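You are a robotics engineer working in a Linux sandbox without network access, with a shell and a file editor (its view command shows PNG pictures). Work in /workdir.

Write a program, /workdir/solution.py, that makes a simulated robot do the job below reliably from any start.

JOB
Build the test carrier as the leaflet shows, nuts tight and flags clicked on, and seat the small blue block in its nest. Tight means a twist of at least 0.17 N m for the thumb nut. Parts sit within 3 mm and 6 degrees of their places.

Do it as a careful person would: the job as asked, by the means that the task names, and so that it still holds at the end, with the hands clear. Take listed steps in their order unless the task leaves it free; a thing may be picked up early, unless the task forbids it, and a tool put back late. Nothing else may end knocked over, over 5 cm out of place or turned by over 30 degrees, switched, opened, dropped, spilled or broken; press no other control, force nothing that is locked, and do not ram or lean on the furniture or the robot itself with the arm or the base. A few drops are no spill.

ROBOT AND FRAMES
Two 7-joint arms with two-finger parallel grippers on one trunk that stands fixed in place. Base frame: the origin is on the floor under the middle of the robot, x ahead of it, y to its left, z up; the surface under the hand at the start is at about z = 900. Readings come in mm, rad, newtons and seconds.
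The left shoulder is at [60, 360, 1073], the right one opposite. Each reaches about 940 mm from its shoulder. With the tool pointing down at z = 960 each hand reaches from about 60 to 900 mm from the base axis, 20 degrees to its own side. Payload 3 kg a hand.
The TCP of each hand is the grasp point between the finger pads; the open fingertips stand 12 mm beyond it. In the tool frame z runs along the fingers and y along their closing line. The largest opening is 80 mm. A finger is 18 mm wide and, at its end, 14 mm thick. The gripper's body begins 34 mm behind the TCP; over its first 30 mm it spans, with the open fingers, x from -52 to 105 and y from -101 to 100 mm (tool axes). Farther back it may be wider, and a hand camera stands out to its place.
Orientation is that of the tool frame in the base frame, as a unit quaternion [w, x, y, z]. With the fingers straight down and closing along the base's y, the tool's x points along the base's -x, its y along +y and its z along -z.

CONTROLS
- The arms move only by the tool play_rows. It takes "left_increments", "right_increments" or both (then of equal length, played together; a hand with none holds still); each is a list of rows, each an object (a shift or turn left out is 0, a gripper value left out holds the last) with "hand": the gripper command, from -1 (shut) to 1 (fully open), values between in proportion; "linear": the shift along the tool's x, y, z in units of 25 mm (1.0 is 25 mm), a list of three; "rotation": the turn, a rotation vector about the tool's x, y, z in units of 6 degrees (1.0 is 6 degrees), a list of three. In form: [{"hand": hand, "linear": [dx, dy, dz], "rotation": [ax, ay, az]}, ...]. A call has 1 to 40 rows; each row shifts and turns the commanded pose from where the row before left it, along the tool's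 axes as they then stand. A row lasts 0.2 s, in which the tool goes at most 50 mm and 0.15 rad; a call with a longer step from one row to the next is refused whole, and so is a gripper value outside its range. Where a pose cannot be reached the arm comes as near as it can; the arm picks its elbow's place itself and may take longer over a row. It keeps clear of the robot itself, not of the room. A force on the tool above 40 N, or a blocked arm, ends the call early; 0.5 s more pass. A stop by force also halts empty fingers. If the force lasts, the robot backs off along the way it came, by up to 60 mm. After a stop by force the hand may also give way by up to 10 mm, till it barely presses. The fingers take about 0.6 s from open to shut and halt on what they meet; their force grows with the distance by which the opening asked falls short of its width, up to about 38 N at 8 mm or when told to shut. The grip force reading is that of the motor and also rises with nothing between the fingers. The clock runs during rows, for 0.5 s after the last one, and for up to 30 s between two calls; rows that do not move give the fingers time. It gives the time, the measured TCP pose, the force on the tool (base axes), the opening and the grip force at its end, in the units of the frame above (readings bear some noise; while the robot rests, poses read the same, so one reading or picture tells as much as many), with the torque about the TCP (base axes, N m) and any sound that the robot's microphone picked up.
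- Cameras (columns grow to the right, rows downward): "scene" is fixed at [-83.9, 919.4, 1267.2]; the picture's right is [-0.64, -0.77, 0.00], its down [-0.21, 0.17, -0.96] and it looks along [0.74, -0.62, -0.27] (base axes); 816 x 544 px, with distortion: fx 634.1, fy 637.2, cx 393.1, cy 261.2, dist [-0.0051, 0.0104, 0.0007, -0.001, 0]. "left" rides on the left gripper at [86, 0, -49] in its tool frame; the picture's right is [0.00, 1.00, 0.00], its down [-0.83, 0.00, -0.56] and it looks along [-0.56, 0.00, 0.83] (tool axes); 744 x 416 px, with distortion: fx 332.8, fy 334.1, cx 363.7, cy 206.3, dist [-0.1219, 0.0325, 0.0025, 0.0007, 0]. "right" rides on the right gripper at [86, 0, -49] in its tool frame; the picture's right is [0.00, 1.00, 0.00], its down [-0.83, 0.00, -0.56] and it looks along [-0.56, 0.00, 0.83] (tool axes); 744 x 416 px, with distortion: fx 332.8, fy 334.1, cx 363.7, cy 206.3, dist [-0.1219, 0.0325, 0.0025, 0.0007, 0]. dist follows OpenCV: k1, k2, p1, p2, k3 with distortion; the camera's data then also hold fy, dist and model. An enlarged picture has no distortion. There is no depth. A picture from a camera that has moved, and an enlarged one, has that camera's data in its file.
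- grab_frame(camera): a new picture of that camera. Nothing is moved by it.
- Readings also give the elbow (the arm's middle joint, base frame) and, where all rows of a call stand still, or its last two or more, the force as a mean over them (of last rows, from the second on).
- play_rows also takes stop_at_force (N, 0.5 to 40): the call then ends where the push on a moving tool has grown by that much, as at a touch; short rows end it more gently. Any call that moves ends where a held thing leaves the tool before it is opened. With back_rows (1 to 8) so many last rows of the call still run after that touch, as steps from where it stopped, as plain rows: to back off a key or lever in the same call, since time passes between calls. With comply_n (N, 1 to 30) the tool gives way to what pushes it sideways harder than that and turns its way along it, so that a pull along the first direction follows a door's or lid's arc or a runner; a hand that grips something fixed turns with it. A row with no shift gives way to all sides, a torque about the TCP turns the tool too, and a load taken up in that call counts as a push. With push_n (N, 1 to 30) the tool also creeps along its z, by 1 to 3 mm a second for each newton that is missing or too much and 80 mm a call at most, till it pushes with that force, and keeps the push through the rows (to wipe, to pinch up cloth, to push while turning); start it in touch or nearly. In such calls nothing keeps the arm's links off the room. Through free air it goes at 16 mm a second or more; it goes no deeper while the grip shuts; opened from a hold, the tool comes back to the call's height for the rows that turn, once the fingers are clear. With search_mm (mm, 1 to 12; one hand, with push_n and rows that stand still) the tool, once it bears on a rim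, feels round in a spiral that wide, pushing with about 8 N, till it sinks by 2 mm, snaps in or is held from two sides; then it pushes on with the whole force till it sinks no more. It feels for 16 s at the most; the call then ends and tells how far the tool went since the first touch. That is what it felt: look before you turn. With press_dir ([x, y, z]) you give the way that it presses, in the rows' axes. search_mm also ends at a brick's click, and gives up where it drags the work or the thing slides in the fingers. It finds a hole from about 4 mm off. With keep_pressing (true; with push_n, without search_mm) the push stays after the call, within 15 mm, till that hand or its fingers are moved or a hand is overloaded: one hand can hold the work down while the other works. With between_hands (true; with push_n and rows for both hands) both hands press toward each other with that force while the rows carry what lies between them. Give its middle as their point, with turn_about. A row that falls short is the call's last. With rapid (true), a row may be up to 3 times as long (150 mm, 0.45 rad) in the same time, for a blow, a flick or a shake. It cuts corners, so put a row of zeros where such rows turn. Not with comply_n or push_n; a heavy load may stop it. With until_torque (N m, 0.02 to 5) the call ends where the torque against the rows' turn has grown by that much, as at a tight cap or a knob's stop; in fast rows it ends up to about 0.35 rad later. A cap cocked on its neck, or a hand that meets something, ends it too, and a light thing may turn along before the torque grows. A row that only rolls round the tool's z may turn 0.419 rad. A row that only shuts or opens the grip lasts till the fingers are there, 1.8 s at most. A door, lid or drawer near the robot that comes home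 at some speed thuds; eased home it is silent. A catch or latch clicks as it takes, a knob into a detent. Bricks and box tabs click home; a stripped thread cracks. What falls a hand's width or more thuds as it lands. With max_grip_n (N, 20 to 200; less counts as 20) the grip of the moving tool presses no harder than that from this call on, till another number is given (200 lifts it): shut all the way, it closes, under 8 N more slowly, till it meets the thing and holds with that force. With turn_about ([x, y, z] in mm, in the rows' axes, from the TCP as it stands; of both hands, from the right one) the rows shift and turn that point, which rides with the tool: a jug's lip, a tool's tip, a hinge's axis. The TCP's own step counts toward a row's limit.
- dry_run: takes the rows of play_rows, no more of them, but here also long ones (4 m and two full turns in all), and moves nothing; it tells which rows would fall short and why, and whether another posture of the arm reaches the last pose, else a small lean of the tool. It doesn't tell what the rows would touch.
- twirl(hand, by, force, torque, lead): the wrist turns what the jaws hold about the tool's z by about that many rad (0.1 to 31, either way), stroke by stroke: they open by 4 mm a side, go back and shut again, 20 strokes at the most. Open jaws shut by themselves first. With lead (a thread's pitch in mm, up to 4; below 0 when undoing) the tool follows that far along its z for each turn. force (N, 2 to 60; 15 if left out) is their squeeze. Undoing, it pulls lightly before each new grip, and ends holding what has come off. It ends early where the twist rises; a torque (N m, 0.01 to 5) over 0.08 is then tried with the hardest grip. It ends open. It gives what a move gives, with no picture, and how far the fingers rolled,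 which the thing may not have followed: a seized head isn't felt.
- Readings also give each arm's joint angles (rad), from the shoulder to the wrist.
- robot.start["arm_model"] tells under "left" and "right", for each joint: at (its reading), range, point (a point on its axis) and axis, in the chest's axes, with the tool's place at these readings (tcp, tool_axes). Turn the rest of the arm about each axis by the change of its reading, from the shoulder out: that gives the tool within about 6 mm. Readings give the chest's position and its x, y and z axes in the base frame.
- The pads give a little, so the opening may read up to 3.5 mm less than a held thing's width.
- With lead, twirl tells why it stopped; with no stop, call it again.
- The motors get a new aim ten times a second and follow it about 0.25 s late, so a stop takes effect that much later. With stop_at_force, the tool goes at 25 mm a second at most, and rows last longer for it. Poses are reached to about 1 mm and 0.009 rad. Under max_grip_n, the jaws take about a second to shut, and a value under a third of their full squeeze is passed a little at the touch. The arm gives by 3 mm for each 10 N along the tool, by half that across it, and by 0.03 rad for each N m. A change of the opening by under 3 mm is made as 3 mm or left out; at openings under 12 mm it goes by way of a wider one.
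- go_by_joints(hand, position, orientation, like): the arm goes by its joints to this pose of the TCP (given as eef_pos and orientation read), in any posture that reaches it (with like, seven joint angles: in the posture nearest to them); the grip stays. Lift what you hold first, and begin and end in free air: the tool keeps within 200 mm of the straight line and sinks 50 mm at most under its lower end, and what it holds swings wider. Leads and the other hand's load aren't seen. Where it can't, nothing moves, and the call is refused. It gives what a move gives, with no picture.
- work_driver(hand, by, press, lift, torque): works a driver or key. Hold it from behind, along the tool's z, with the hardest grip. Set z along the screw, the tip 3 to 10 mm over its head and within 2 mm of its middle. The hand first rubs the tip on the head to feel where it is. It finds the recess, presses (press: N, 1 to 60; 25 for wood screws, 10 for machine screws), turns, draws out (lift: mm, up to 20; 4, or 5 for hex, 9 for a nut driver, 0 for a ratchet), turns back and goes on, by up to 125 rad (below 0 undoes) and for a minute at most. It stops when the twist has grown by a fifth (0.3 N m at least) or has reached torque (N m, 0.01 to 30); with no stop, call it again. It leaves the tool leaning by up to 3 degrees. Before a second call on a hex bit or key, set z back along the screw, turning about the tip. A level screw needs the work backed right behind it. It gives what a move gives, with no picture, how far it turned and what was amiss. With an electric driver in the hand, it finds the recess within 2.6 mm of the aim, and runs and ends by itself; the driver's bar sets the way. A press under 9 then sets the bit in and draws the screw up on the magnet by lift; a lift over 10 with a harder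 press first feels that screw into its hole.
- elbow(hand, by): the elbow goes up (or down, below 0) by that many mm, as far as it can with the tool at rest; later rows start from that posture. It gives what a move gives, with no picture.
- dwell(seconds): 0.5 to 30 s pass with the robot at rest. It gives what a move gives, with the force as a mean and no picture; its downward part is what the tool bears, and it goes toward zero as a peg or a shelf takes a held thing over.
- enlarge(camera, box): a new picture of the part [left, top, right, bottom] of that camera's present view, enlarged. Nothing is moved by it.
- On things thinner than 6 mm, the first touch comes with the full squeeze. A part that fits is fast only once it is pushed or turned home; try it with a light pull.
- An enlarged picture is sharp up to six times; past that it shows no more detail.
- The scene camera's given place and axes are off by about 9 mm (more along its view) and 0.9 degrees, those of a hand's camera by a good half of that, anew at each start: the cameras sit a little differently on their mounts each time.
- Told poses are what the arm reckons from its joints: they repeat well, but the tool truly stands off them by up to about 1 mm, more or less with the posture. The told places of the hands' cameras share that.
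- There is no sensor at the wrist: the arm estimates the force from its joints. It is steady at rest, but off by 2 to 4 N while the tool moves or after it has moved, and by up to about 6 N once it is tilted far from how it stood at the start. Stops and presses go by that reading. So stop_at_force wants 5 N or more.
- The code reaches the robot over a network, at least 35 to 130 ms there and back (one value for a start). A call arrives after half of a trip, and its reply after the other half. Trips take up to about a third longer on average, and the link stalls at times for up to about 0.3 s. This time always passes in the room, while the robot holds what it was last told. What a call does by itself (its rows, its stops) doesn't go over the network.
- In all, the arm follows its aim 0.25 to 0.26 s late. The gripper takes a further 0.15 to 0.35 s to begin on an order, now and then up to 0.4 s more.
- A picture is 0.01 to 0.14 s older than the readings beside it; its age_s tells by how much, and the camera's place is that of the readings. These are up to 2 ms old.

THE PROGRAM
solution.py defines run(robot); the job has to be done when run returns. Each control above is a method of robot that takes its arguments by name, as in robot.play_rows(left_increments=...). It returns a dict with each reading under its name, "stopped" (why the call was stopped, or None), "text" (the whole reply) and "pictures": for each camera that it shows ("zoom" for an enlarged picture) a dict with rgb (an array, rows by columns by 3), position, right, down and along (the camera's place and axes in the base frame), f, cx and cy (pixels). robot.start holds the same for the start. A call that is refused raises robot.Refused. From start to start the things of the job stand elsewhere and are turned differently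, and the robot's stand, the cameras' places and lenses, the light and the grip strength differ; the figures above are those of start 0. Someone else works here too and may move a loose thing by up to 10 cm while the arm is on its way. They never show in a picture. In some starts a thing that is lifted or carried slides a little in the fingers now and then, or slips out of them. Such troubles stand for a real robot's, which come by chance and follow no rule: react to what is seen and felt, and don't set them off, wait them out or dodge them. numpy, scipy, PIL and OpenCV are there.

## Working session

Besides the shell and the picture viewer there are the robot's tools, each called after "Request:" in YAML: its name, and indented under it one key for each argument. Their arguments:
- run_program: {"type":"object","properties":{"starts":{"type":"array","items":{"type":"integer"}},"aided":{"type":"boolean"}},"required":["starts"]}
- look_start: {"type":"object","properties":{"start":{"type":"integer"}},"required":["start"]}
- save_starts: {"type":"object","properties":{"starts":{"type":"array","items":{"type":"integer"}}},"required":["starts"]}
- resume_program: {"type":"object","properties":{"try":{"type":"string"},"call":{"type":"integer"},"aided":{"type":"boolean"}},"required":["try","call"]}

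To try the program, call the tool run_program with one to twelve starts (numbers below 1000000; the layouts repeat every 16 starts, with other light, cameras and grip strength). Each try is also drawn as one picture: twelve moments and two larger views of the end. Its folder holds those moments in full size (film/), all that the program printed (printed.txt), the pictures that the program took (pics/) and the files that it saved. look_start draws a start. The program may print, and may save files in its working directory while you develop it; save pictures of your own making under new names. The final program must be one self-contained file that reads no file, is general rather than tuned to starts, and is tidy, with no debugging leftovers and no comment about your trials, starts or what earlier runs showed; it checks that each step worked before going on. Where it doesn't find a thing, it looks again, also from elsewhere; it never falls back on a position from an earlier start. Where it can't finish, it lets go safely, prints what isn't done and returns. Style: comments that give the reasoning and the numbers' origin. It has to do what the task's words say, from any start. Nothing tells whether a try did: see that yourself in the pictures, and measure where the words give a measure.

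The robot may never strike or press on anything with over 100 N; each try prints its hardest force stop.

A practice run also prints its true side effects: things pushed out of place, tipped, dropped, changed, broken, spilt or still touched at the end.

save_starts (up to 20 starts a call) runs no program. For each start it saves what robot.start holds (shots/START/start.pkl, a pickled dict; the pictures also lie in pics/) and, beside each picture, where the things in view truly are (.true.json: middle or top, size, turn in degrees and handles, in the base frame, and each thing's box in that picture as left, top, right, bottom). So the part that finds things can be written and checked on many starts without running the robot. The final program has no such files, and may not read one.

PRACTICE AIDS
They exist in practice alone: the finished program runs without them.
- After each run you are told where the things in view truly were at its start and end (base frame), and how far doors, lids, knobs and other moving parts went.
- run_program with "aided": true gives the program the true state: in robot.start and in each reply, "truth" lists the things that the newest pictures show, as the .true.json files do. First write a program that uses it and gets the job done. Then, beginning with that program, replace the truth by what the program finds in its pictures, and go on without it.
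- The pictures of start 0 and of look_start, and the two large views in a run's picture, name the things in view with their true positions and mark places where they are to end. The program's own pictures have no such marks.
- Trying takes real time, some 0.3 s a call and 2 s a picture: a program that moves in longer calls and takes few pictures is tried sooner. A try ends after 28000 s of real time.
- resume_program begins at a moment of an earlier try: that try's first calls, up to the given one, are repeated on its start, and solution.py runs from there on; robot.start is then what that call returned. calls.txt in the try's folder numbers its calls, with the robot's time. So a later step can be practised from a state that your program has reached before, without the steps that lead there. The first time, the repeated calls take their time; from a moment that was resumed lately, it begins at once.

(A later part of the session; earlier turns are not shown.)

```bash
cd /workdir; cat src/30_vision* src/40_arm*
```

```text
# -------------------------------------------------------------------------------------- seeing

CAMERA_ELEVATION = 33   # of a hand's camera over the fingertips, with the fingers straight down


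def nominal_mount():
    """A hand camera's pose in the tool frame as the robot's description gives it."""
    mount = shift(86, 0, -49)
    mount[:3, :3] = unit(np.array([[0, 1, 0], [-0.83, 0, -0.56], [-0.56, 0, 0.83]])).T
    return mount


class View:
    """An undistorted picture from a hand camera, with the tool's pose when it was taken."""

    def __init__(self, picture, tool, camera, opening):
        self.tool, self.camera = tool, camera
        self.fingers = Thing(fingers(round(opening, 1)), tool)
        self.lens = np.array([[picture['f'], 0, picture['cx']], [0, picture['f'], picture['cy']], [0, 0, 1]])
        self.image = cv2.GaussianBlur(picture['rgb'].astype(np.float32), (0, 0), 0.8) + 12   # never black

    @property
    def pose(self):
        return self.tool @ self.camera.local

    def project(self, points):
        """Pixels and depths of points of the base frame."""
        local = apply(inverse(self.pose), points) @ self.lens.T
        return local[:, :2] / np.maximum(local[:, 2:], 1e-3), local[:, 2]

    def rays(self, pixels):
        return np.c_[pixels, np.ones(len(pixels))] @ np.linalg.inv(self.lens).T @ self.pose[:3, :3].T

    def hidden(self, points, things, grow):
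        hidden = np.zeros(len(points), bool)
        for thing in things:
            back = inverse(thing.pose)
            hidden |= thing.shape.hides(apply(back, points), apply(back, self.pose[:3, 3]), grow)
        return hidden

    def visible_edges(self, thing, others):
        """Places, directions and kinds of those edge points of a thing that this picture shows."""
        pose = thing.pose
        edges = thing.shape.seen_from(apply(inverse(pose), self.pose[:3, 3]))
        points, along = apply(pose, edges[:, :3]), edges[:, 3:6] @ pose[:3, :3].T
        pixels, depth = self.project(points)
        shown = (depth > 20) & (pixels > 4).all(1) & (pixels < np.array(self.image.shape[1::-1]) - 5).all(1)
        shown &= np.linalg.norm(np.cross(unit(points - self.pose[:3, 3]), along), axis=1) > 0.15   # not end-on
        lifted = points + 2 * unit(self.pose[:3, 3] - points)   # clear of what the thing stands on
        shown &= ~self.hidden(lifted, [t for t in (self.fingers, *others) if t is not thing], 0.7)
        return points[shown], along[shown], edges[shown, 6]

    def sample(self, pixels):
        pixels = pixels.astype(np.float32)
        return cv2.remap(self.image, pixels[..., 0], pixels[..., 1], cv2.INTER_LINEAR,
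                         borderMode=cv2.BORDER_REPLICATE)

    def trace(self, points, along, kinds, reach):
        """Looks across each expected edge point, up to reach mm either way, for the real edge.
        Gives the normal of the plane through the eye and that edge, the size of a pixel there,
        and whether there is an edge at all."""
        pixels, depth = self.project(points)
        ahead = unit(self.project(points + 0.1 * along)[0] - pixels)
        across = np.c_[ahead[:, 1], -ahead[:, 0]]
        size = depth / self.lens[0, 0]
        span = max(2.5, reach / np.median(size))
        offsets = np.arange(-int(span) - 4, int(span) + 4.1, 0.5)
        spots = pixels[:, None] + across[:, None] * offsets[:, None]
        profile = np.mean([self.sample(spots + k * ahead[:, None]) for k in range(-2, 3)], 0)
        profile /= profile.mean((1, 2), keepdims=True)   # contrast counts, not the light's strength
        step = np.linalg.norm(np.gradient(profile, 0.5, axis=1), axis=2) / np.sqrt(3)
        width = max(1.5, 0.8 / np.median(size))
        ridge = gaussian_filter1d(profile.mean(2), width, axis=1, order=2) * 2 * width
        response = np.where((kinds == DARK_LINE)[:, None], ridge, step)
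        peaks = (response == maximum_filter(response, (1, 3))) & (np.abs(offsets) <= span)
        # The root lets a faint edge where it is expected win over a bold one farther off.
        best = (np.sqrt(np.maximum(response, 0)) * np.exp(-(offsets / span) ** 2) * peaks).argmax(1)
        best, rows = np.clip(best, 1, len(offsets) - 2), np.arange(len(points))
        before, peak, after = (response[rows, best + k] for k in (-1, 0, 1))
        found = offsets[best] + 0.25 * (before - after) / np.minimum(before - 2 * peak + after, -1e-9)
        is_edge = peaks[rows, best] & (peak > 0.012)   # about three times the pictures' grain
        return unit(np.cross(self.rays(pixels + found[:, None] * across), along)), size, is_edge


def fit(sightings, freedom, reaches, others=()):
    """Moves things and cameras till the things' edges lie on those in the pictures.

    sightings: pairs of a view and a thing in it. freedom: for each thing or camera that may move,
    how far it may be off along and about its own x, y and z. reaches: how far edges are looked
    for, in one round after another. Gives the share of the edge points that match in the end."""
    loose = list(freedom)
    spread = np.concatenate([np.r_[freedom[t][:3], np.radians(freedom[t][3:])] for t in loose]) + 1e-6
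    moved = np.zeros(len(spread))
    for reach in (*reaches, reaches[-1]):
        misses, slopes, sizes, expected = [], [], [], 0
        for view, thing in sightings:
            points, along, kinds = view.visible_edges(thing, others)
            if len(points) < 6:
                continue
            expected += len(points)
            normals, size, is_edge = view.trace(points, along, kinds, reach)
            points, normals = points[is_edge], normals[is_edge]
            slope = np.zeros((len(points), len(loose), 6))
            for mover, pose, sign in [(t, t.pose, 1) for t in thing.carriers()] + [(view.camera, view.pose, -1)]:
                if mover in freedom:
                    own = normals @ pose[:3, :3]
                    slope[:, loose.index(mover)] = sign * np.c_[own, np.cross(apply(inverse(pose), points), own)]
            misses.append(((points - view.pose[:3, 3]) * normals).sum(1))
            slopes.append(slope.reshape(len(points), len(spread)))
            sizes.append(size[is_edge])
        if expected < 12:
            return 0.0
        miss, slope = np.concatenate(misses), np.vstack(slopes)
        noise = np.hypot(0.15, 0.35 * np.concatenate(sizes))   # the shape's own error and the picture's
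        step = np.zeros(len(spread))
        for tolerance in (reach, reach / 2, reach / 4, reach / 8):
            weight = 1 / (1 + ((miss + slope @ step) / np.maximum(1.5 * noise, tolerance)) ** 2) ** 2
            weight /= 4 * noise ** 2   # neighbouring points err alike: about four count as one
            step = -np.linalg.solve((slope.T * weight) @ slope + np.diag(spread ** -2),
                                    (slope.T * weight) @ miss + moved / spread ** 2)
        moved += step
        for mover, change in zip(loose, step.reshape(-1, 6)):
            mover.local = mover.local @ twist(change)
    return np.sum(np.abs(miss + slope @ step) < 2.5 * noise) / expected


def settle(thing, views, others, reach=4.0):
    """Slides a thing that rests on something level into the place where the views show it."""
    frame = Thing(None, shift(*thing.pose[:3, 3]))
    thing.put(thing.pose, frame)
    freedom = {frame: (reach, reach, 0, 0, 0, 4)}
    match = fit([(view, thing) for view in views], freedom, (reach, reach * 0.6, reach * 0.35), others)
    thing.put(thing.pose)
    return match


def find_fingers(views):
    """Corrects a camera's place on its mount by where it sees the hand's own fingers."""
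    view = views[0]
    brightest = cv2.GaussianBlur(np.max([v.image.mean(2) for v in views], 0), (0, 0), 1.5)
    edges = view.fingers.shape.edges
    mount = view.camera.local
    inward = 1.2 * unit(np.cross(edges[:, :3] - mount[:3, 3], edges[:, 3:6]))
    errors = np.stack(np.meshgrid(*[np.arange(-15, 15.1, 1.25)] * 3), -1).reshape(-1, 1, 3)   # 3 sigma of the mount
    shades = []
    for side in SIDES:
        local = (apply(inverse(mount), edges[:, :3] + side * inward) - errors) @ view.lens.T
        pixels = (local[..., :2] / local[..., 2:]).astype(np.float32)
        shades.append(np.log(cv2.remap(brightest, pixels[..., 0], pixels[..., 1], cv2.INTER_LINEAR,
                                       borderMode=cv2.BORDER_REPLICATE)))
    view.camera.local = mount @ shift(*errors[np.clip(shades[1] - shades[0], -0.5, 0.5).mean(1).argmax(), 0])
    return fit([(v, v.fingers) for v in views], {view.camera: (3, 3, 3, 0.3, 0.3, 0.3)}, (2, 1, 0.6))


class Overhead:
    """Several views laid over one another as seen from straight above. For a chosen height, what
    lies at that height falls on the same spot in all of them, and everything else is smeared."""
    CELL = 2   # mm

    def __init__(self, views, x, y, others):
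        self.views, self.others, self.layers = views, others, {}
        self.corner = np.array([x[0], y[0]])
        self.size = int((x[1] - x[0]) / self.CELL), int((y[1] - y[0]) / self.CELL)
        self.cells = np.stack(np.meshgrid(*map(np.arange, self.size)), -1) * self.CELL + self.corner
        self.sources = [self.source(view) for view in views]

    def source(self, view):
        """The picture's logarithm, balanced to the pale counter, and where it shows the counter."""
        height, width = view.image.shape[:2]
        pixels = np.stack(np.meshgrid(np.arange(2, width, 4), np.arange(2, height, 4)), -1)
        rays, eye = view.rays(pixels.reshape(-1, 2)), view.pose[:3, 3]
        floor = eye + rays * (COUNTER + 10 - eye[2]) / np.minimum(rays[:, 2:], -1e-3)
        free = ~view.hidden(floor, [view.fingers], 3) & ~view.hidden(floor, self.others, 1)
        free = cv2.resize(free.reshape(pixels.shape[:2]).astype(np.float32), (width, height))
        image = np.log(view.image)
        flat = image[::4, ::4].reshape(-1, 3)
        return image - np.median(flat[flat.sum(1) > np.median(flat.sum(1))], 0), free

    def layer(self, z):
        """At height z: the edges (their doubled direction as a complex number, so that light on
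        dark counts like dark on light), the mean colour, and how many views show each cell."""
        if z not in self.layers:
            edges, colour, count = 0, 0, 0
            fine = (self.size[0] * self.CELL, self.size[1] * self.CELL)
            first = self.corner - (self.CELL - 1) / 2
            for view, (image, free) in zip(self.views, self.sources):
                plane = view.lens @ (inverse(view.pose) @ shift(*first, z))[:3, [0, 1, 3]]
                flags = cv2.INTER_LINEAR | cv2.WARP_INVERSE_MAP
                flat = cv2.warpPerspective(image, plane, fine, flags=flags, borderMode=cv2.BORDER_REPLICATE)
                shown = self.coarse(cv2.warpPerspective(free, plane, fine, flags=flags)) > 0.99
                dx, dy = (cv2.Sobel(flat, -1, *order, scale=1 / 8) for order in ((1, 0), (0, 1)))
                xx, yy, xy = (self.coarse(product).mean(2) for product in (dx * dx, dy * dy, dx * dy))
                # A step of 1.5 % per mm counts half: less is grain or a soft shadow.
                edges = edges + shown * (yy - xx - 2j * xy) / (xx + yy + 0.015 ** 2)
                colour = colour + shown[..., None] * self.coarse(flat)
                count = count + shown
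            self.layers[z] = edges / np.maximum(count, 1), colour / np.maximum(count, 1)[..., None], count
        return self.layers[z]

    def coarse(self, image):
        return cv2.resize(image, self.size, interpolation=cv2.INTER_AREA)

    def gather(self, image, points, weights):
        """For each cell, the weighted sum of the image at these offsets from it."""
        reach = int(np.abs(points).max() / self.CELL) + 2
        kernel = np.zeros((2 * reach + 1,) * 2, np.float32)
        column, row = (points / self.CELL + reach).T
        for up, right in itertools.product((0, 1), repeat=2):
            share = np.abs(1 - up - row % 1) * np.abs(1 - right - column % 1)
            np.add.at(kernel, (row.astype(int) + up, column.astype(int) + right), weights * share)
        return cv2.filter2D(image.astype(np.float32), -1, kernel, borderType=cv2.BORDER_CONSTANT)

    def edge_score(self, shape, stance):
        """How well the shape's level edges, as seen from above, match at each cell: up to 1."""
        edges = shape.seen_from(apply(inverse(stance), (0.1, 0.1, 1e5)))
        points, along = apply(stance, edges[:, :3]), edges[:, 3:6] @ stance[:3, :3].T
        level = np.abs(along[:, 2]) < 0.01
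        points, doubled = points[level], (along[level, 0] + 1j * along[level, 1]) ** 2
        heights, score = np.round(points[:, 2]), 0
        for z in np.unique(heights):
            field, here = self.layer(z)[0], heights == z
            score = score + self.gather(field.real, points[here, :2], doubled[here].real)
            score = score + self.gather(field.imag, points[here, :2], doubled[here].imag)
        return score / len(points)

    def paint_score(self, shape, stance):
        """How much more of the shape's colour there is in its place than round about: up to 1."""
        points = apply(stance, shape.points)
        red, green, blue = np.moveaxis(self.layer(np.round(points[:, 2].mean()))[1], -1, 0)
        paint = np.clip(PAINTS[shape.paint](red - green, green - blue, (red + green + blue) / 3), 0, 1)
        inner = points[:, :2] * 0.7
        outer = points[:, :2] + unit(points[:, :2]) * (8 + shape.height / 2)
        outer = outer[shape.solids[0].distance(apply(inverse(stance), np.c_[outer, points[:, 2]])) > 6]
        return self.gather(paint, inner, 1 / len(inner)) - self.gather(paint, outer, 1 / len(outer))

    def candidates(self, shape, stance, yaws=None):
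        """Poses of a shape that stands like stance, the likeliest first, each with its score."""
        if yaws is None:   # steps that move the shape's far points by less than two cells
            period = shape.period or (360 if abs(stance[2, 2]) < 0.5 else 1)
            yaws = np.arange(0, period, min(10, 200 / shape.radius))
        best, best_yaw = np.full(self.size[::-1], -9.0), np.zeros(self.size[::-1])
        for yaw in yaws:
            turned = turn('z', yaw) @ stance
            score = self.edge_score(shape, turned)
            if shape.paint:
                score = (score + self.paint_score(shape, turned)) / 2
            best_yaw[score > best] = yaw
            best = np.maximum(best, score)
        rows, columns = np.nonzero((best == maximum_filter(best, 9)) & (best > 0.25))
        order = np.argsort(-best[rows, columns])
        for cell in zip(rows[order], columns[order]):
            yield shift(*self.cells[cell]) @ turn('z', best_yaw[cell]) @ stance, best[cell]

    def bare_spots(self, things):
        """Places on the counter, 30 mm apart, each with its distance from the counter's edge, the
        drip trays and all else that is not plain and pale. Among these things there is only counter."""
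        edges, colour, count = self.layer(COUNTER)
        bare = np.uint8((np.abs(colour).max(2) < 0.3) & (np.abs(edges) < 0.35) & (count > 0))
        places = np.int32([(thing.pose[:2, 3] - self.corner) / self.CELL for thing in things])
        cv2.fillConvexPoly(bare, cv2.convexHull(places), 1)
        distance = distance_transform_edt(np.pad(bare, 1))[1:-1, 1:-1] * self.CELL
        return np.dstack([self.cells, distance])[::15, ::15].reshape(-1, 3)

    def find(self, shape, count, known, stances=None, bearers=None, yaws=None, least=1.15):
        """Up to count things of this shape that stand in none of the known things and, if bearers
        are given, on one of those or on the counter. Each is judged by its score and the share of
        its edges that match; real parts get 1.3 to 1.8 in all."""
        def is_possible(guess):
            return not any(map(guess[0].overlaps, known)) and (bearers is None or guess[0].is_borne(bearers))

        found = []
        for stance in stances or [shift(z=COUNTER)]:
            guesses = ((Thing(shape, pose), score) for pose, score in self.candidates(shape, stance, yaws))
            for thing, score in itertools.islice(filter(is_possible, guesses), count + 2):
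                reach = max(4.0, shape.radius / 30)
                found.append((score + settle(thing, self.views, known, reach), thing))
        things = []
        for worth, thing in sorted(found, key=lambda entry: -entry[0]):
            if worth >= least and not any(map(thing.overlaps, things + known)):
                things.append(thing)
        return things[:count]


# How surely a colour is a part's, from the logarithms of red over green, green over blue and the
# brightness, all against the counter's. The limits lie midway between the parts' colours.
PAINTS = {
    'orange': lambda rg, gb, light: np.minimum((rg - 0.25) / 0.15, (gb - 0.2) / 0.2),
    'brass': lambda rg, gb, light: np.minimum((0.4 - rg) / 0.1, (gb - 0.2) / 0.25),
    'blue': lambda rg, gb, light: (-rg - 0.35) / 0.25,
    'black': lambda rg, gb, light: np.minimum((-light - 0.4) / 0.4, (0.45 - np.hypot(rg, gb)) / 0.2),
}


# ---------------------------------------------------------------------------------------- arms

DOWN = turn('y', 180)   # the tool with its fingers straight down and its camera towards -x
FULL_FRAME = [0, 0, 744, 416]

# What stands out from the fingers, in the tool frame, measured in pictures of the hand.
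HAND = [box((-19, 19), (-102, 102), (-64, -34)), box((-24, 24), (-102, 102), (-100, -64)),   # body
        box((-53, -24), (-17, 17), (-85, -47)),     # plug
        box((73, 111), (-16, 16), (-86, -48)),      # camera
        box((24, 80), (-10, 10), (-100, -68)),      # its stalk
        box((-24, 24), (-100, 92), (-165, -100)),   # lead and guide handle
        cylinder(45, (-260, -100))]                 # last link
# The links' lengths follow from the arm model's joint points.
UPPER_ARM, FOREARM, WRIST_ASIDE, WRIST_BEHIND = 326.6, 392.8, 88.0, 207.0
LINK_RADIUS, BULGE = 55.0, 75.0   # the forearm bulges to its left at the wrist
LONGEST_STRETCH = UPPER_ARM + FOREARM - 4   # just short of the straight arm
SCANT = -2.0    # the least room that will do: it leaves the hand 2 mm
PLENTY = 22.0   # more room than this makes no difference


class Cloud:
    """Points all over some things, to measure room against. For work around one place, low
    points far from it are left out: no part of the arm comes down there."""

    def __init__(self, things, place=None):
        points = np.vstack([np.zeros((0, 3))] + [thing.points() for thing in things])
        if place is not None:
            points = points[4 * (points[:, 2] - COUNTER) > np.hypot(*(points[:, :2] - place[:2, 3]).T) - 125]
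        self.points = points[np.argsort(points[:, 2])].T.astype(np.float32, order='C')

    def above(self, z):
        return self.points[:, np.searchsorted(self.points[2], np.float32(z - PLENTY)):]

    def gap(self, solids, pose):
        """How near the solids of something at this pose come to a point or to the counter."""
        lowest, back = min(solid.lowest(pose) for solid in solids), inverse(pose).astype(np.float32)
        least = min(PLENTY, lowest - COUNTER)
        points = back[:3, :3] @ self.above(lowest) + back[:3, 3:]
        bounds = np.array([solid.bounds for solid in solids], np.float32) + np.float32([[[-PLENTY]], [[PLENTY]]])
        points = points[:, ((points > bounds[:, 0].min(0)) & (points < bounds[:, 1].max(0))).all(0)]
        for solid, (low, high) in zip(solids, bounds):
            near = points[:, ((points > low) & (points < high)).all(0)]
            if near.size:
                least = min(least, solid.distance(near.T).min())
        return least

    def link_gap(self, start, end):
        """The same for a link of the arm between two points."""
        points = self.above(min(start[2], end[2]) - LINK_RADIUS) - np.float32(start)[:, None]
        link = np.float32(end - start)
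        aside = points - link[:, None] * np.clip(link @ points / (link @ link), 0, 1)
        return np.sqrt((aside * aside).sum(0).min(initial=1e6)) - LINK_RADIUS


class Arm(Thing):
    """One arm with its gripper and camera. As a thing it is the tool frame, which carries parts."""

    def __init__(self, robot, side, readings):
        self.robot, self.side, self.readings, self.on = robot, side, readings, None
        self.camera = Thing(None, nominal_mount())
        self.aim = self.pose   # rows start from the pose last asked for, not from the one reached
        self.has_heard_snap = False
        model = robot.start['arm_model'][side]
        self.shoulder = np.add(readings['chest position'], model['point'][0])
        self.outward = np.sign(self.shoulder[1])
        self.waiting = shift(340, 520 * self.outward, 1250) @ DOWN   # out of the other arm's way
        # The last joint turns with the tool's yaw against the arm's own heading.
        limits = np.degrees(model['range'][6]) * np.sign(model['axis'][6][2])
        self.middle_roll, self.most_roll = limits.mean(), np.ptp(limits) / 2 - 14

    @property
    def local(self):
        w, *xyz = self.readings[self.side + '_orientation']
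        pose = shift(*self.readings[self.side + '_eef_pos'])
        pose[:3, :3] = Rotation.from_quat([*xyz, w]).as_matrix()
        return pose

    @property
    def opening(self):
        return self.readings[self.side + '_width']

    @property
    def is_squeezing(self):
        return self.readings[self.side + '_finger_force'] > 3   # open fingers read 0.1 N

    # Poses are blended as place, roll, tilt and lean, so that the last joint stays in its range.

    def numbers(self, pose):
        axes = pose @ DOWN
        roll = wrap(heading(axes[:, 0]) - heading(pose[:3, 3] - self.shoulder) - self.middle_roll)
        return np.array([*pose[:3, 3], roll, np.degrees(np.arcsin(-axes[2, 0])), heading(axes[2, 2:0:-1])])

    def pose_of(self, numbers):
        yaw = numbers[3] + heading(numbers[:3] - self.shoulder) + self.middle_roll
        return shift(*numbers[:3]) @ turn('z', yaw) @ turn('y', numbers[4]) @ turn('x', numbers[5]) @ DOWN

    def between(self, start, end, step, angle):
        """The poses after start up to end, at most a step and an angle apart."""
        first = self.numbers(start)
        way = self.numbers(end) - first
        # The hand swings with the arm, and fastest where it passes nearest to the shoulder.
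        headings = heading((first[:3] + np.linspace(0, 1, 17)[:, None] * way[:3] - self.shoulder).T)
        swing = np.abs(16 * wrap(np.diff(headings)) + way[3]).max()
        count = int(max(np.linalg.norm(way[:3]) / step, np.hypot(swing + abs(way[5]), way[4]) / angle)) + 1
        return [self.pose_of(first + way * k / count) for k in range(1, count + 1)]

    def joints(self, tool):
        """Where the last joint and the wrist are for this tool pose."""
        axis = tool[:3, 2]
        last = tool[:3, 3] - WRIST_BEHIND * axis
        back = self.shoulder - last
        return last, last + WRIST_ASIDE * unit(back - (back @ axis) * axis)

    def stretch(self, tool):
        return np.linalg.norm(self.joints(tool)[1] - self.shoulder)

    def reserve(self, tool):
        """How far within the arm's reach a pose is; below 0 it is out of reach. More than 340 mm
        over the middle, the hand would meet the other arm where that one waits."""
        stretch = self.stretch(tool)
        return min(LONGEST_STRETCH - stretch, stretch - 290, tool[1, 3] * self.outward + 340,
                   self.most_roll - abs(self.numbers(tool)[3]))

    def links(self, tool):
        """The ends of the wrist's and the forearm's links for this tool pose, with the elbow up."""
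        last, wrist = self.joints(tool)
        stretch, ahead = self.stretch(tool), unit(wrist - self.shoulder)
        along = (stretch ** 2 + UPPER_ARM ** 2 - FOREARM ** 2) / (2 * stretch)
        aside = np.sqrt(max(0.0, UPPER_ARM ** 2 - along ** 2))
        elbow = self.shoulder + along * ahead + aside * unit((0, 0, 1) - ahead[2] * ahead)
        bulge = wrist + BULGE * unit(np.cross(ahead, tool[:3, 2]))
        return (last, wrist), (wrist, elbow), (bulge, (wrist + elbow) / 2)

    def room(self, tools, opening, cloud, hopeless=SCANT):
        """The least room that the arm has at any of these poses, beyond what the errors of seeing
        and moving need. The fingers' place is known best and they have to work close to things,
        so their millimetres count threefold. Once it is less than hopeless, no more is measured."""
        def rooms():
            yield from map(self.reserve, tools)
            for tool in tools:
                yield cloud.gap(HAND, tool) - 4
                yield 3 * (cloud.gap(fingers(round(opening)).solids, tool) - 1)
                yield min(cloud.link_gap(*ends) for ends in self.links(tool)) - 6

        least = PLENTY
        for room in rooms():
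            least = min(least, room)
            if least < hopeless:
                break
        return least

    def call(self, control, **arguments):
        try:
            reply = getattr(self.robot, control)(**arguments)
        except self.robot.Refused as refusal:
            raise Trouble(f'the robot has refused a call ({refusal})') from refusal
        self.readings.update(reply)
        self.has_heard_snap |= 'snap' in reply['text']
        if reply['stopped'] or control == 'twirl':
            self.aim = self.pose
        if 'left the tool' in (reply['stopped'] or ''):
            raise Slip(f'a part has slipped out of the {self.side} hand')
        return reply

    def play(self, rows, **options):
        """Plays rows, in as many calls as they need, and gives the last reply."""
        for first in range(0, len(rows), 40):
            reply = self.call('play_rows', **{self.side + '_increments': rows[first:first + 40]}, **options)
            if reply['stopped']:
                break
        return reply

    def follow(self, poses, opening=None, stop_at=None):
        """Goes through the poses, one to a row. With stop_at it ends at a push of so many
        newtons; without, it has to get there."""
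        rows = []
        for before, after in zip([self.aim] + poses, poses):
            step = inverse(before) @ after
            rows.append({'linear': list(step[:3, 3] / 25),
                         'rotation': list(Rotation.from_matrix(step[:3, :3]).as_rotvec(degrees=True) / 6)})
        if opening is not None:
            rows[0]['hand'] = opening / 40 - 1
        # The arm lags: two still rows let it come to rest.
        reply = self.play(rows, stop_at_force=stop_at) if stop_at else self.play(rows + [{}, {}])
        if stop_at and reply['stopped']:   # the robot's aim is then the point of the way that the tool has reached
            nearest = min(poses, key=lambda pose: np.linalg.norm((pose - self.pose)[:3, 3]))
            self.aim = raised(nearest, self.pose[2, 3] - nearest[2, 3])
            return reply
        miss = np.linalg.norm((self.pose - poses[-1])[:3, 3])
        if reply['stopped'] or miss > 8:
            self.aim = self.pose
            raise Trouble(f"the {self.side} hand stopped {miss:.0f} mm short ({reply['stopped']})")
        self.aim = poses[-1]
        return reply

    def move(self, *goals, speed=200, **how):
        """Goes straight from goal to goal, at speed mm/s."""
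        poses = [self.aim]
        for goal in goals:
            poses += self.between(poses[-1], goal, speed / 5, 7)
        return self.follow(poses[1:], **how)

    def glide(self, *goals, **how):
        """A move from free air. It counts from where the tool is, which takes out the arm's error."""
        self.aim = self.pose
        return self.move(*goals, **how)

    def roll(self, angle, lead=0.0):
        """Turns the tool about its z, and follows a thread of this pitch."""
        count = int(abs(angle) / 23) + 1   # a row may roll by 24 degrees
        return self.follow([self.aim @ turn('z', angle * k / count) @ shift(z=lead * angle / 360 * k / count)
                            for k in range(1, count + 1)])

    def grip(self, opening):
        return self.play([{'hand': opening / 40 - 1}])

    def look(self):
        """A picture from the hand's camera. An enlarged one comes without distortion."""
        picture = self.call('enlarge', camera=self.side, box=FULL_FRAME)['pictures']['zoom']
        return View(picture, self.pose, self.camera, self.opening)
```

```bash
cd /workdir; cat src/50_plan*
```

```text
# ------------------------------------------------------------------------------------ planning

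CARRY = COUNTER + 100      # a carried part's underside: over the bar's cups and the carrier's nuts
OVER_ALL = COUNTER + 340   # a hand this high clears the leaflet and the bottles
GRASP_PLAY, RELEASE_PLAY = 15, 9   # the fingers open this much wider than the part
AMPLE = 7.0                # room that leaves nothing to wish for
RELAY = 40.0               # the cost of setting a part down to grasp it anew
FLAT_VIEW = -12            # with the tool tilted lower, a part and its seat are seen ever flatter
# How far the tool can tilt close to the counter, till the camera or the plug would touch it.
TILT_RANGES = (-32, 55), (-24, 50), (-16, 45)


class Grip(NamedTuple):
    """How a part is held: the pads close on its width at height over its underside, with the
    line that lies depth beyond the TCP, at one of the offsets along the part's x. At a pinch
    they may grip spare mm higher, and askew by skew degrees, which turns the part as they close."""
    width: float
    height: float
    depth: float
    spare: float
    offsets: tuple = (0,)
    skew: float = 8


# Parts are held by their tops, so that the fingertips stay over the nest's rim and the nuts when
# the part is home. The puck is held by its nest, off the middle so that the fingers miss its pins.
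GRIPS = {
    BRACKET: Grip(28, 2.5, 8.5, 1.5, (0, 22, -22, 44, -44), 12),
    SPACER: Grip(18, 12, 8, 3),
    PUCK: Grip(54.6, 18.5, 6.5, 3, (17, -17)),
    WASHER: Grip(18, 1.5, 7.5, 1.5),
    NUT: Grip(25, 21.5, 6.5, 3),
    FLAG: Grip(15, 20.5, 6.5, 3),
    BLOCK: Grip(45, 39.5, 5, 4, (0, 13, -13), 28),
}


class Seat(NamedTuple):
    """Where a part goes: a pose on its base. It meets its stud, pin or nest at mouth mm over that
    pose, and may be let go at any of the heights in slides, to slide the rest of the way."""
    shape: Shape
    base: Thing
    local: np.ndarray
    mouth: float
    slides: tuple = (0,)

    @property
    def pose(self):
        return self.base.pose @ self.local

    def claim(self, part):
        """Takes a part that has been found in this seat as being there. Only a nut can be lower."""
        off = inverse(self.pose) @ part.pose
        yaw = heading(off[:, 0])
        skew = wrap(yaw, self.shape.period) if self.shape.period else 0
        if part.is_upright() and np.hypot(*off[:2, 3]) < 3 and off[2, 3] < 2.5 and abs(skew) < 6:
            sunk = min(0.0, off[2, 3]) * (self.shape is NUT)
            part.put(self.pose @ shift(z=sunk) @ turn('z', yaw - skew), self.base)


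def tilt_of(held):
    """How far the tool has to tilt for a part that it holds at this pose to stand upright."""
    return heading((-held[2, 2], held[0, 2]))


def effort(arm, tool):
    """What speaks against a pose: a nearly straight arm feels badly, and a long roll takes time."""
    roll = abs(arm.numbers(tool)[3] - arm.numbers(arm.pose)[3])
    return 0.2 * max(0.0, arm.stretch(tool) - 675) + 0.01 * roll


def squeeze(room):
    """What speaks against a pose with so little room."""
    return 2.5 * max(0.0, AMPLE - room) + 10 * max(0.0, -room)


def cheapest(options, *further_costs):
    """Of options (cost, choice), the choice whose cost plus further costs is least, with that sum.
    The further costs are dear to work out, so choices that cannot win are passed over."""
    best, least = None, np.inf
    for total, choice in sorted(options, key=lambda option: option[0]):
        for further_cost in further_costs:
            if total < least:
                total += further_cost(choice)
        if total < least:
            best, least = choice, total
    return best, least


def plan_placing(arm, held, seat, cloud):
    """For a part that sits in the hand at pose held: by how much to turn it about its seat's axis
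    and how far over the seat to let go (None if there is no way), and what that costs."""
    aiming = 0.6 * max(0.0, FLAT_VIEW - tilt_of(held)) ** 2 if seat.mouth else 0.0
    if aiming > 2 * RELAY:
        return None, np.inf
    width, rise = GRIPS[seat.shape].width, CARRY - seat.pose[2, 3]
    tools = {yaw: seat.pose @ turn('z', yaw) @ inverse(held) for yaw in range(0, 360, seat.shape.period or 15)}

    def tightness(choice):
        way = [raised(tools[choice[0]], z) for z in (choice[1], (choice[1] + rise) / 2, rise)]
        room = arm.room(way, width + RELEASE_PLAY, cloud)
        if room > SCANT:
            room = min(room, arm.room(way[:1], width - 1, cloud))
        return squeeze(room) if room > SCANT else np.inf

    costs = {yaw: aiming + effort(arm, raised(tool, rise)) for yaw, tool in tools.items()}
    return cheapest([(costs[yaw] + 0.4 * (slide - seat.slides[0]), (yaw, slide))
                     for yaw in tools for slide in seat.slides], tightness)


def is_alike_all_round(part):
    return not part.shape.period and abs(part.pose[2, 2]) > 0.7


class Grasp:
    """A way to take a part. Its bends say how it departs from the plain grasp from straight above:
    offset along the part, skew, tilt about the closing line, lean across it, a shallower hold,
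    a wider opening, and a step aside on the way up, as from under the leaflet."""
    COSTS = np.array([0.25, 0.8, 0.35, 1.2, 1.5, 0.3, 0.3])   # for each mm or degree of a bend
    STRIDES = np.array([8, 6, 8, 5, 2, 4, 25])                # telling changes of the bends

    def __init__(self, arm, part, yaw, bends):
        grip = GRIPS[part.shape]
        most = np.array([max(4, *grip.offsets), grip.skew, 60, 14, grip.spare, 80 - GRASP_PLAY - grip.width, 60])
        least = np.array([*-most[:4], 0, -8, -most[6]])
        self.arm, self.part, self.yaw, self.bends = arm, part, yaw, np.clip(bends, least, most)
        offset, skew, tilt, lean, shallow, wider, self.aside = self.bends
        self.opening = grip.width + GRASP_PLAY + wider
        line = part.pose @ turn('z', yaw) @ shift(offset, 0, grip.height + shallow)
        line = line @ turn('y', heading(line[2, 2::-2]))   # from above, also if the part lies on its side
        tool = line @ turn('z', skew) @ turn('y', tilt) @ turn('x', lean) @ DOWN @ shift(z=-grip.depth)
        # A thin part that lies on the counter itself is taken with the very tips.
        tips = min(pad.lowest(tool) for pad in fingers(round(self.opening)).solids)
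        self.tool = raised(tool, max(0.0, COUNTER + 1.2 - tips))
        self.needs_tips = part.points()[:, 2].max() < COUNTER + 7
        # The way up: first straight, till the fingertips are clear of the part's place.
        step = self.aside * unit(self.tool[:2, 1])
        rise = max(60, CARRY - min(solid.lowest(part.pose) for solid in part.shape.solids))
        stops = [(0, 0), (0, 16)] + [(0.5, 26), (1, 36)] * bool(self.aside)
        self.lifts = [shift(*(share * step), z) for share, z in stops + [(1, 55), (1, rise)]]
        self.way = [lift @ self.tool for lift in self.lifts]
        self.price = np.abs(self.bends) @ self.COSTS + effort(arm, self.way[-1])
        if is_alike_all_round(part):   # then a skew is only another yaw
            self.price -= abs(skew) * self.COSTS[1]
        self.room, self.cost = -np.inf, np.inf

    def weigh(self, everything, others, hopeless=-15.0):
        """Works out the room and the cost among all things, and all others than the part."""
        self.room = self.arm.room(self.way, self.opening, everything, hopeless)
        if self.room >= hopeless:
            self.room = min(self.room, self.arm.room(self.way[:1], GRIPS[self.part.shape].width, others, hopeless))
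            for lift in self.lifts[2:4] if self.aside else ():
                self.room = min(self.room, others.gap(self.part.shape.solids, lift @ self.part.pose) - 3)
        self.cost = self.price + squeeze(self.room)
        return self

    def improved(self, clouds, tries, chance):
        """The best grasp that so many small changes at random lead to."""
        best = self
        for _ in range(tries):
            change = chance.normal(size=7) * self.STRIDES * (chance.random(7) < 0.4) * chance.uniform(0.1, 1)
            bends = np.where(chance.random(7) < 0.1, 0, best.bends + change)   # some bends prove needless
            other, hopeless = Grasp(self.arm, self.part, self.yaw, bends), min(best.room, AMPLE) - 4
            if other.price < best.cost and other.weigh(*clouds, hopeless).cost < best.cost and other.room >= hopeless:
                best = other
        return best


def clouds_for(part, things):
    return Cloud(things, part.pose), Cloud([thing for thing in things if thing is not part], part.pose)


def plan_grasp(arms, part, seat, things, failed=(), thorough=True):
    """The best grasp of a part (None if there is no room for any), and its cost. If it may be, it
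    is one that takes the part straight to its seat, or else one that can set it down upright.
    Grasps like those that have failed are shunned."""
    clouds, onward_costs = clouds_for(part, things), {}
    at_seat = seat and Cloud([thing for thing in things if thing is not part], seat.pose)

    def onward(grasp):
        if grasp.room <= SCANT:
            return np.inf
        kind = grasp.arm, grasp.yaw * (not is_alike_all_round(part)), *grasp.bends[:5].round()
        if kind not in onward_costs:
            held = inverse(grasp.tool) @ part.pose
            relay = RELAY + 2 * abs(tilt_of(held) - np.clip(tilt_of(held), *TILT_RANGES[0]))
            direct = plan_placing(grasp.arm, held, seat, at_seat)[1] if seat and part.pose[2, 2] > 0.7 else np.inf
            onward_costs[kind] = min(direct, relay)
        return onward_costs[kind]

    def handicap(grasp):   # changing arms takes time
        alike = [other.arm is grasp.arm and np.abs(other.tool - grasp.tool)[:3, :3].max() < 0.4 for other in failed]
        return 4 * (grasp.arm is not arms[0]) + 20 * sum(alike)

    def seeds(lean, wider):
        yaws = range(0, 360, 15 if is_alike_all_round(part) else part.shape.period or 180)
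        return [Grasp(arm, part, yaw, (offset, 0, tilt, lean, 0, wider, 0)) for arm in arms for yaw in yaws
                for offset in GRIPS[part.shape].offsets for tilt in (0, 12, -12, 24, -24, 36, 45, 55)]

    pool = seeds(0, 0)
    best, cost = cheapest([(grasp.price + handicap(grasp), grasp) for grasp in pool],
                          lambda grasp: squeeze(grasp.weigh(*clouds).room), onward)
    if thorough and not (best and best.room > AMPLE - 2):
        # Where it is tight, many grasps are bent a little, and the more promising ones further.
        if not best:
            pool += [grasp.weigh(*clouds) for lean in (-10, 10) for grasp in seeds(lean, -7)]
        chance = np.random.default_rng(0)
        for count, tries in ((24, 20), (10, 40), (5, 80), (3, 150)):
            pool = sorted(pool, key=lambda grasp: grasp.cost + handicap(grasp))[:count]
            pool = [grasp.improved(clouds, tries, chance) for grasp in pool]
        best, cost = cheapest([(grasp.cost + handicap(grasp), grasp) for grasp in pool + [best] if grasp], onward)
    return best, cost


def ways_to_stand(part):
    """The ways to set down a part that is in a hand: by how many degrees it falls short of
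    standing upright, and the pose in the tool frame of the level spot under it and the fingers."""
    needed = tilt_of(part.local)
    for tilt in {np.clip(needed, *limits) for limits in TILT_RANGES}:
        tool = turn('y', tilt) @ DOWN
        points = apply(tool @ part.local, part.shape.points)
        foot = points[:, 2].min()
        drop = max(0.0, foot + 3 - min(pad.lowest(tool) for pad in fingers(0).solids))
        under = part.local if tilt == needed else inverse(tool) @ shift(*points[:, :2].mean(0), foot)
        yield abs(needed - tilt), under @ shift(z=-drop)


def plan_staging(arms, part, seat, others, bare_spots):
    """Where and how to set down a part that is in a hand, so that it can be grasped well from
    there: the tool's pose, and by how many degrees the part then falls short of standing upright."""
    arm, shape, cloud = part.on, part.shape, Cloud(others)
    gaps = KDTree(cloud.points[:2].T).query(bare_spots[:, :2])[0] - shape.radius
    ways, options = list(ways_to_stand(part)), []
    for number, ((x, y, bare), gap) in enumerate(zip(bare_spots, gaps)):
        spot = shift(x, y, COUNTER) @ turn('z', 37 * number)   # each spot is tried with another turn
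        if bare > shape.radius + 10 and gap > 12:
            cost = 0.3 * max(0, 70 - gap) + 0.2 * max(0, 50 - bare) + 0.02 * apart(spot, part.pose)
            options += [(cost + 2 * short, spot, short, held) for short, held in ways]

    def feasible():
        for cost, spot, short, held in sorted(options, key=lambda option: option[0]):
            placing, more = plan_placing(arm, held, Seat(shape, Thing(None, spot), np.eye(4), 0), cloud)
            if placing:
                yield cost + more, (spot, spot @ turn('z', placing[0]) @ inverse(held), short)

    def regrasp(choice):
        there = Thing(shape, choice[0])
        return min(plan_grasp(arms, there, seat, others + [there], thorough=False)[1], 10 * RELAY)

    best, _ = cheapest(itertools.islice(feasible(), 25), regrasp)
    if not best:
        raise Trouble(f'there is no room to set the {shape.name} down')
    return best[1:]


def plan_route(arm, goal, things):
    """Poses that lead to the goal clear of everything: straight if that will do, else higher up
    or by a place nearer the robot, where the hand does its turning. None if there is no way."""
    cloud = Cloud([thing for thing in things if thing.on is not arm])
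    loads = [thing for thing in things if thing.on is arm]
    start, opening = arm.pose, arm.opening if loads else 80

    def room(tool):
        gaps = [cloud.gap(load.shape.solids, tool @ load.local) for load in loads]
        return min([arm.room([tool], opening, cloud, -np.inf)] + gaps)

    first, last = arm.numbers(start), arm.numbers(goal)
    routes = [[goal]]
    for z in (max(first[2], last[2]), CARRY + 90, OVER_ALL):
        routes.append([raised(start, z - first[2]), raised(goal, z - last[2]), goal])
        for x, y in itertools.product((600, 480, 360), (-150, 0, 150, 300)):
            turning = [arm.pose_of(np.r_[x, y * arm.outward, z, ends[3:]]) for ends in (first, last)]
            routes += [turning + [goal], turning + [raised(goal, z - last[2]), goal],
                       [raised(start, z - first[2])] + turning + [goal]]
    routes.sort(key=lambda route: sum(np.linalg.norm((b - a)[:3, 3]) for a, b in zip([start] + route, route)))
    # Near its ends a route cannot have much more room than they have.
    ends = [(end[:3, 3], room(end) - 2) for end in (start, goal)]
    for wanted in (12, 4):
        for route in routes:
            poses = (pose for a, b in zip([start] + route, route) for pose in arm.between(a, b, 15, 8))
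            if all(room(pose) >= min(wanted, *(least + 0.05 * np.linalg.norm(pose[:3, 3] - place)
                                               for place, least in ends)) for pose in poses):
                return route
    return None


def plan_look(arm, point, height, things, avoid=()):
    """A tool pose at this height from which the camera looks at the point, as steeply as may be
    and not from the side of any of the poses to avoid; None if there is none."""
    options = []
    for yaw, tilt in itertools.product(range(0, 360, 15), (20, 10, 0, -10, -20)):
        tool = shift(z=height) @ turn('z', yaw) @ turn('y', tilt) @ DOWN
        eye = tool @ arm.camera.local
        spot = eye[:3, 3] + eye[:3, 2] * (point[2] - eye[2, 3]) / eye[2, 2]
        tool = shift(*(point - spot)) @ tool
        if all(tool[:3, 1] @ other[:3, 1] < 0.5 for other in avoid):
            options.append((0.2 * (20 - tilt) + effort(arm, tool), tool))
    cloud = Cloud(things)
    return cheapest(options, lambda tool: 0.0 if arm.room([tool], 80, cloud) > 12 else np.inf)[0]
```

```bash
cd /workdir; cat src/60_bench*
```

```text
# ----------------------------------------------------------------------- keeping track of things

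# What is looked for after the jig and the leaflet: shape, how many, and on what height it stands.
# Large things come first, so that their details are not taken for small parts.
OBSTACLES = ((CUP, 3), (MEASURE, 1))
PARTS = (BRACKET, 1, REST), (PUCK, 1, 0), (BLOCK, 1, 0), (NUT, 2, 0), (FLAG, 2, 0), (LOADED_RAIL, 1, 0), (SPACER, 2, 0)
WORK_AREA = (300, 1050), (-450, 550)
LOOKOUTS = ((450, 260, OVER_ALL, 12), (450, 100, OVER_ALL, 12), (620, 100, OVER_ALL - 20, 6),
            (620, 260, OVER_ALL - 20, 6))   # x, y to the arm's own side, z and tilt
GOOD_MATCH = 0.55   # a thing in its place matches with 0.7 to 1, a wrong place with up to 0.4


def around(pose, reach):
    return [(middle - reach, middle + reach) for middle in pose[:2, 3]]


class Bench:
    """What is known of the things on the counter, and the looking that keeps it up to date."""

    def __init__(self, robot):
        readings = dict(robot.start)
        self.arms = [Arm(robot, side, readings) for side in ('left', 'right')]   # the one at work first
        self.seen, self.lost, self.jig, self.bare_spots = [], [], None, None

    @property
    def things(self):
        """The things whose places are known."""
        return [thing for thing in self.seen if not any(lost in thing.carriers() for lost in self.lost)]

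    def others(self, part):
        return [thing for thing in self.things if thing is not part]

    def all(self, shape):
        return [thing for thing in self.seen if thing.shape is shape]

    def lose(self, thing):
        """Notes that a thing is not where it was thought to be."""
        thing.put(thing.pose)
        self.lost.append(thing)

    def load(self, arm):
        """The part in this hand, if any. If the fingers have shut on nothing, it is lost."""
        for part in self.things:
            if part.on is arm and arm.opening < 1.5:
                self.lose(part)
            if part.on is arm:
                return part
        return None

    def go(self, arm, goal, opening=80):
        """Takes a hand to the goal by a clear way. An empty one opens meanwhile."""
        opening = None if self.load(arm) else opening
        route = plan_route(arm, goal, self.things)
        if not route:
            raise Trouble(f'the {arm.side} hand has no clear way to {goal[:3, 3].round()}')
        arm.glide(*route, opening=opening)

    def travel(self, arm, goal, opening=80):
        """The same, after the other hand has made room."""
        if arm is not self.arms[0]:
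            self.go(self.arms[0], self.arms[0].waiting)
            self.arms.reverse()
        self.go(arm, goal, opening)

    def look_at(self, place, heights, arms, earlier=()):
        """A view of a place from another side than the earlier views, or None if none can be had."""
        for height, arm in itertools.product(heights, arms):
            tool = plan_look(arm, place[:3, 3], height, self.things, [view.tool for view in earlier])
            if tool is not None and plan_route(arm, tool, self.things):
                self.travel(arm, tool)
                return arm.look()
        return None

    def look_round(self, place):
        """Up to three views of a place from different sides; from high up till the leaflet is found."""
        views, heights = [], (CARRY + 110, OVER_ALL) if self.all(LEAFLET) else (OVER_ALL,)
        while len(views) < 3 and (view := self.look_at(place, heights, list(self.arms), views)):
            views.append(view)
        return views

    def overview(self, arm):
        views = []
        for x, y, z, tilt in LOOKOUTS:
            self.travel(arm, shift(x, 10 + y * arm.outward, z) @ turn('y', tilt) @ DOWN)
            views.append(arm.look())
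        find_fingers(views)
        return views

    def calibrate(self, views):
        """Fits the cameras' mounts so that all these views agree on the jig and on the fingers."""
        freedom = {view.camera: (3, 3, 3, 0.6, 0.6, 0.6) for view in views}
        freedom[self.jig] = (5, 5, 0.5, 0, 0, 3)
        return fit([(view, thing) for view in views for thing in (self.jig, view.fingers)], freedom, (4, 2.5, 1.5, 1))

    def recheck(self, views, place):
        """Brings the loose things round a place up to date. Gives those that the views do not show."""
        missing = []
        for thing in self.things:
            if thing.on is None and apart(thing.pose, place) < 130 + thing.shape.radius:
                before = thing.pose
                if settle(thing, views, self.things) < GOOD_MATCH:
                    thing.put(before)
                    missing.append(thing)
        return missing

    def search(self, shape, near, **how):
        """Looks for one more thing of this shape from several sides, first near a place and then
        all over the counter. Gives it with an overhead picture that has it near the middle."""
        grid = [shift(x, y, COUNTER) for x in (520, 760) for y in (-250, 0, 250, 480)]
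        places = [shift(*near[:2, 3], COUNTER)] + sorted(grid, key=lambda place: apart(place, near))
        for place in places:
            for _ in range(2):   # what shows far off the middle has to show again from close by
                if not (views := self.look_round(place)):
                    break
                missing = self.recheck(views, place)   # it may have knocked things out of their places
                known = [thing for thing in self.things if thing not in missing or thing.shape is shape]
                overhead = Overhead(views, *around(place, 150 + shape.radius), self.all(LEAFLET))
                if not (found := overhead.find(shape, 1, known, **how)):
                    break
                if apart(found[0].pose, place) < 70:
                    return found[0], overhead
                place = shift(*found[0].pose[:2, 3], COUNTER)
        raise Trouble(f'the {shape.name} is nowhere to be seen')

    def gather(self, overhead, shape, count, **how):
        """Finds so many things of a shape: in the overhead picture, or else by looking again."""
        self.seen += overhead.find(shape, count, self.things, **how)
        while len(self.all(shape)) < count:
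            self.seen.append(self.search(shape, shift(600, 100), **how)[0])
        return self.all(shape)

    def survey(self):
        """Finds all things, and with the jig's pattern the true places of the hands' cameras."""
        left, right = self.arms
        for arm in self.arms:
            arm.move(raised(arm.pose, max(0.0, OVER_ALL - arm.pose[2, 3])))
        self.go(right, right.waiting)
        views = self.overview(left)
        self.jig, = self.gather(Overhead(views, *WORK_AREA, []), JIG, 1, least=0.9)
        self.calibrate(views)
        views += self.overview(right)
        self.calibrate(views)
        self.gather(Overhead(views, (300, 1000), (-100, 900), []), LEAFLET, 1, yaws=np.arange(-110, -69, 1.5), least=0.9)
        for arm in right, left:   # only a close view tells a camera's turn from its shift
            view = self.look_at(raised(self.jig.pose, DECK), (CARRY + 20, CARRY + 70), [arm])
            if view:
                self.calibrate([view])
        settle(self.all(LEAFLET)[0], views, [], 8.0)
        overhead = Overhead(views, *WORK_AREA, self.all(LEAFLET))
        for shape, count in OBSTACLES:
            self.seen += overhead.find(shape, count, self.things)
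        for shape, count, height in PARTS:
            first = self.gather(overhead, shape, count, stances=[shift(z=COUNTER + height)])[0]
            if shape is BRACKET:
                self.seen.append(Thing(REST_BAR, raised(first.pose, -REST)))
            if shape is LOADED_RAIL:
                first.shape = RAIL
                self.seen += [Thing(WASHER, first.pose @ shift(s * ON_RAIL, 0, REST)) for s in SIDES]
        self.bare_spots = overhead.bare_spots([thing for thing in self.things if thing.shape in GRIPS])

    def relocate(self, part, heights=()):
        """Finds a part that has been moved or has fallen. It may rest in any of its stances, on the
        counter, on something near or at one of these heights, or it may lean on something."""
        levels = {COUNTER, *heights}
        for thing in self.things:
            can_bear = thing.on or thing.shape in (JIG, REST_BAR, RAIL, PUCK)
            if can_bear and apart(thing.pose, part.pose) < 110 + thing.shape.radius:
                levels |= {thing.pose[2, 3] + solid.bounds[1][2, 0] for solid in thing.shape.solids}
        stances = [raised(stance, z) for z in {round(z) for z in levels} for stance in part.shape.stances()]
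        found, overhead = self.search(part.shape, part.pose, stances=stances, bearers=self.things)
        resting = found.pose
        fit([(view, found) for view in overhead.views], {found: (2, 2, 3, 10, 10, 3)}, (4, 2.5, 1.5, 1), self.things)
        change = inverse(resting) @ found.pose
        leans = np.linalg.norm(change[:3, 3]) > 2.5 or np.linalg.norm(change[:2, 2]) * part.shape.radius > 2.5
        part.put(found.pose if leans else resting)
        self.lost.remove(part)
        for thing in self.recheck(overhead.views, part.pose):
            stances = [raised(stance, COUNTER) for stance in thing.shape.stances()]
            if thing.shape not in (JIG, LEAFLET):
                for again in overhead.find(thing.shape, 1, self.others(thing), stances):
                    thing.put(again.pose)

    def relocate_jig(self):
        """Finds the jig after it has been moved, by the uppermost large thing of the carrier."""
        marker = max(self.jig_marks(), key=lambda thing: thing.pose[2, 3])
        found, _ = self.search(marker.shape, marker.pose, stances=[shift(z=marker.pose[2, 3])], least=0.9)
        if found.pose[:3, 0] @ marker.pose[:3, 0] < 0:
            found.put(found.pose @ turn('z', 180))
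        self.jig.put(found.pose @ inverse(marker.pose) @ self.jig.pose)
        self.lost.remove(self.jig)

    def jig_marks(self):
        return [self.jig] + [thing for thing in self.seen if thing.on is self.jig and thing.shape in (BRACKET, PUCK)]

    def find_jig(self, views, doubtful=None):
        """Measures where the jig stands, by its belt and by the large parts on it, but for a
        doubtful one. Says whether it is still about where it was."""
        marks = [thing for thing in self.jig_marks() if thing is not doubtful]
        before = [thing.local for thing in marks]
        self.jig.put(raised(self.jig.pose, COUNTER - self.jig.pose[2, 3]))
        freedom = {thing: (0.3, 0.3, 0.2, 0, 0, 0.4) for thing in marks} | {self.jig: (3, 3, 0.6, 0, 0, 2)}
        if fit(list(itertools.product(views, marks)), freedom, (3, 2, 1), self.things) >= GOOD_MATCH:
            return True
        for thing, local in zip(marks, before):
            thing.local = local
        return False

    def check_jig(self, view):
        if not self.find_jig([view]):
            self.lose(self.jig)
            raise Trouble('the jig is not where it was')

    def find_hold(self, view, part, guesses=()):
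        """Measures how a part sits in the fingers. It starts from how it sat last and from the
        other guesses; if none matches well, the part may have slid or swung between the pads."""
        arm, line = part.on, shift(z=GRIPS[part.shape].depth)
        best, best_match = part.local, 0.0

        def attempt(start):
            nonlocal best, best_match
            hold = Thing(None, line, arm)
            part.local, part.on = inverse(line) @ start, hold
            match = fit([(view, part)], {hold: (0.8, 0.25, 0.8, 1, 2, 1)}, (2.5, 1.5, 1, 0.6))
            part.put(part.pose, arm)
            # Seen edge-on, all of a flat part's edges would fall on any one line in the picture.
            is_edge_on = part.shape.height < 6 and abs(tilt_of(part.local) + CAMERA_ELEVATION) < 6
            if match > best_match + 0.03 and not is_edge_on:
                best, best_match = part.local, match

        for guess in (part.local, *guesses):
            attempt(guess)
        stride = min(10, 200 / part.shape.radius)   # degrees that move the part's ends by 3.5 mm
        slips = ([turn('y', s * k * stride) for k in (1, 2, 3, 4) for s in SIDES]
                 + [shift(z=z) for z in (3, -3, 6)] + [shift(x) for x in (3, -3)])
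        for _ in range(2):
            start = best
            for slip in slips if best_match < 0.8 else ():
                attempt(line @ slip @ inverse(line) @ start)
        part.local = best
        return best_match

    def check_hold(self, view, part, guesses=()):
        if not self.load(part.on):
            raise Slip(f'the {part.shape.name} has slipped out')
        if self.find_hold(view, part, guesses) < GOOD_MATCH:
            raise Trouble(f'the {part.shape.name} cannot be made out between the fingers')
```

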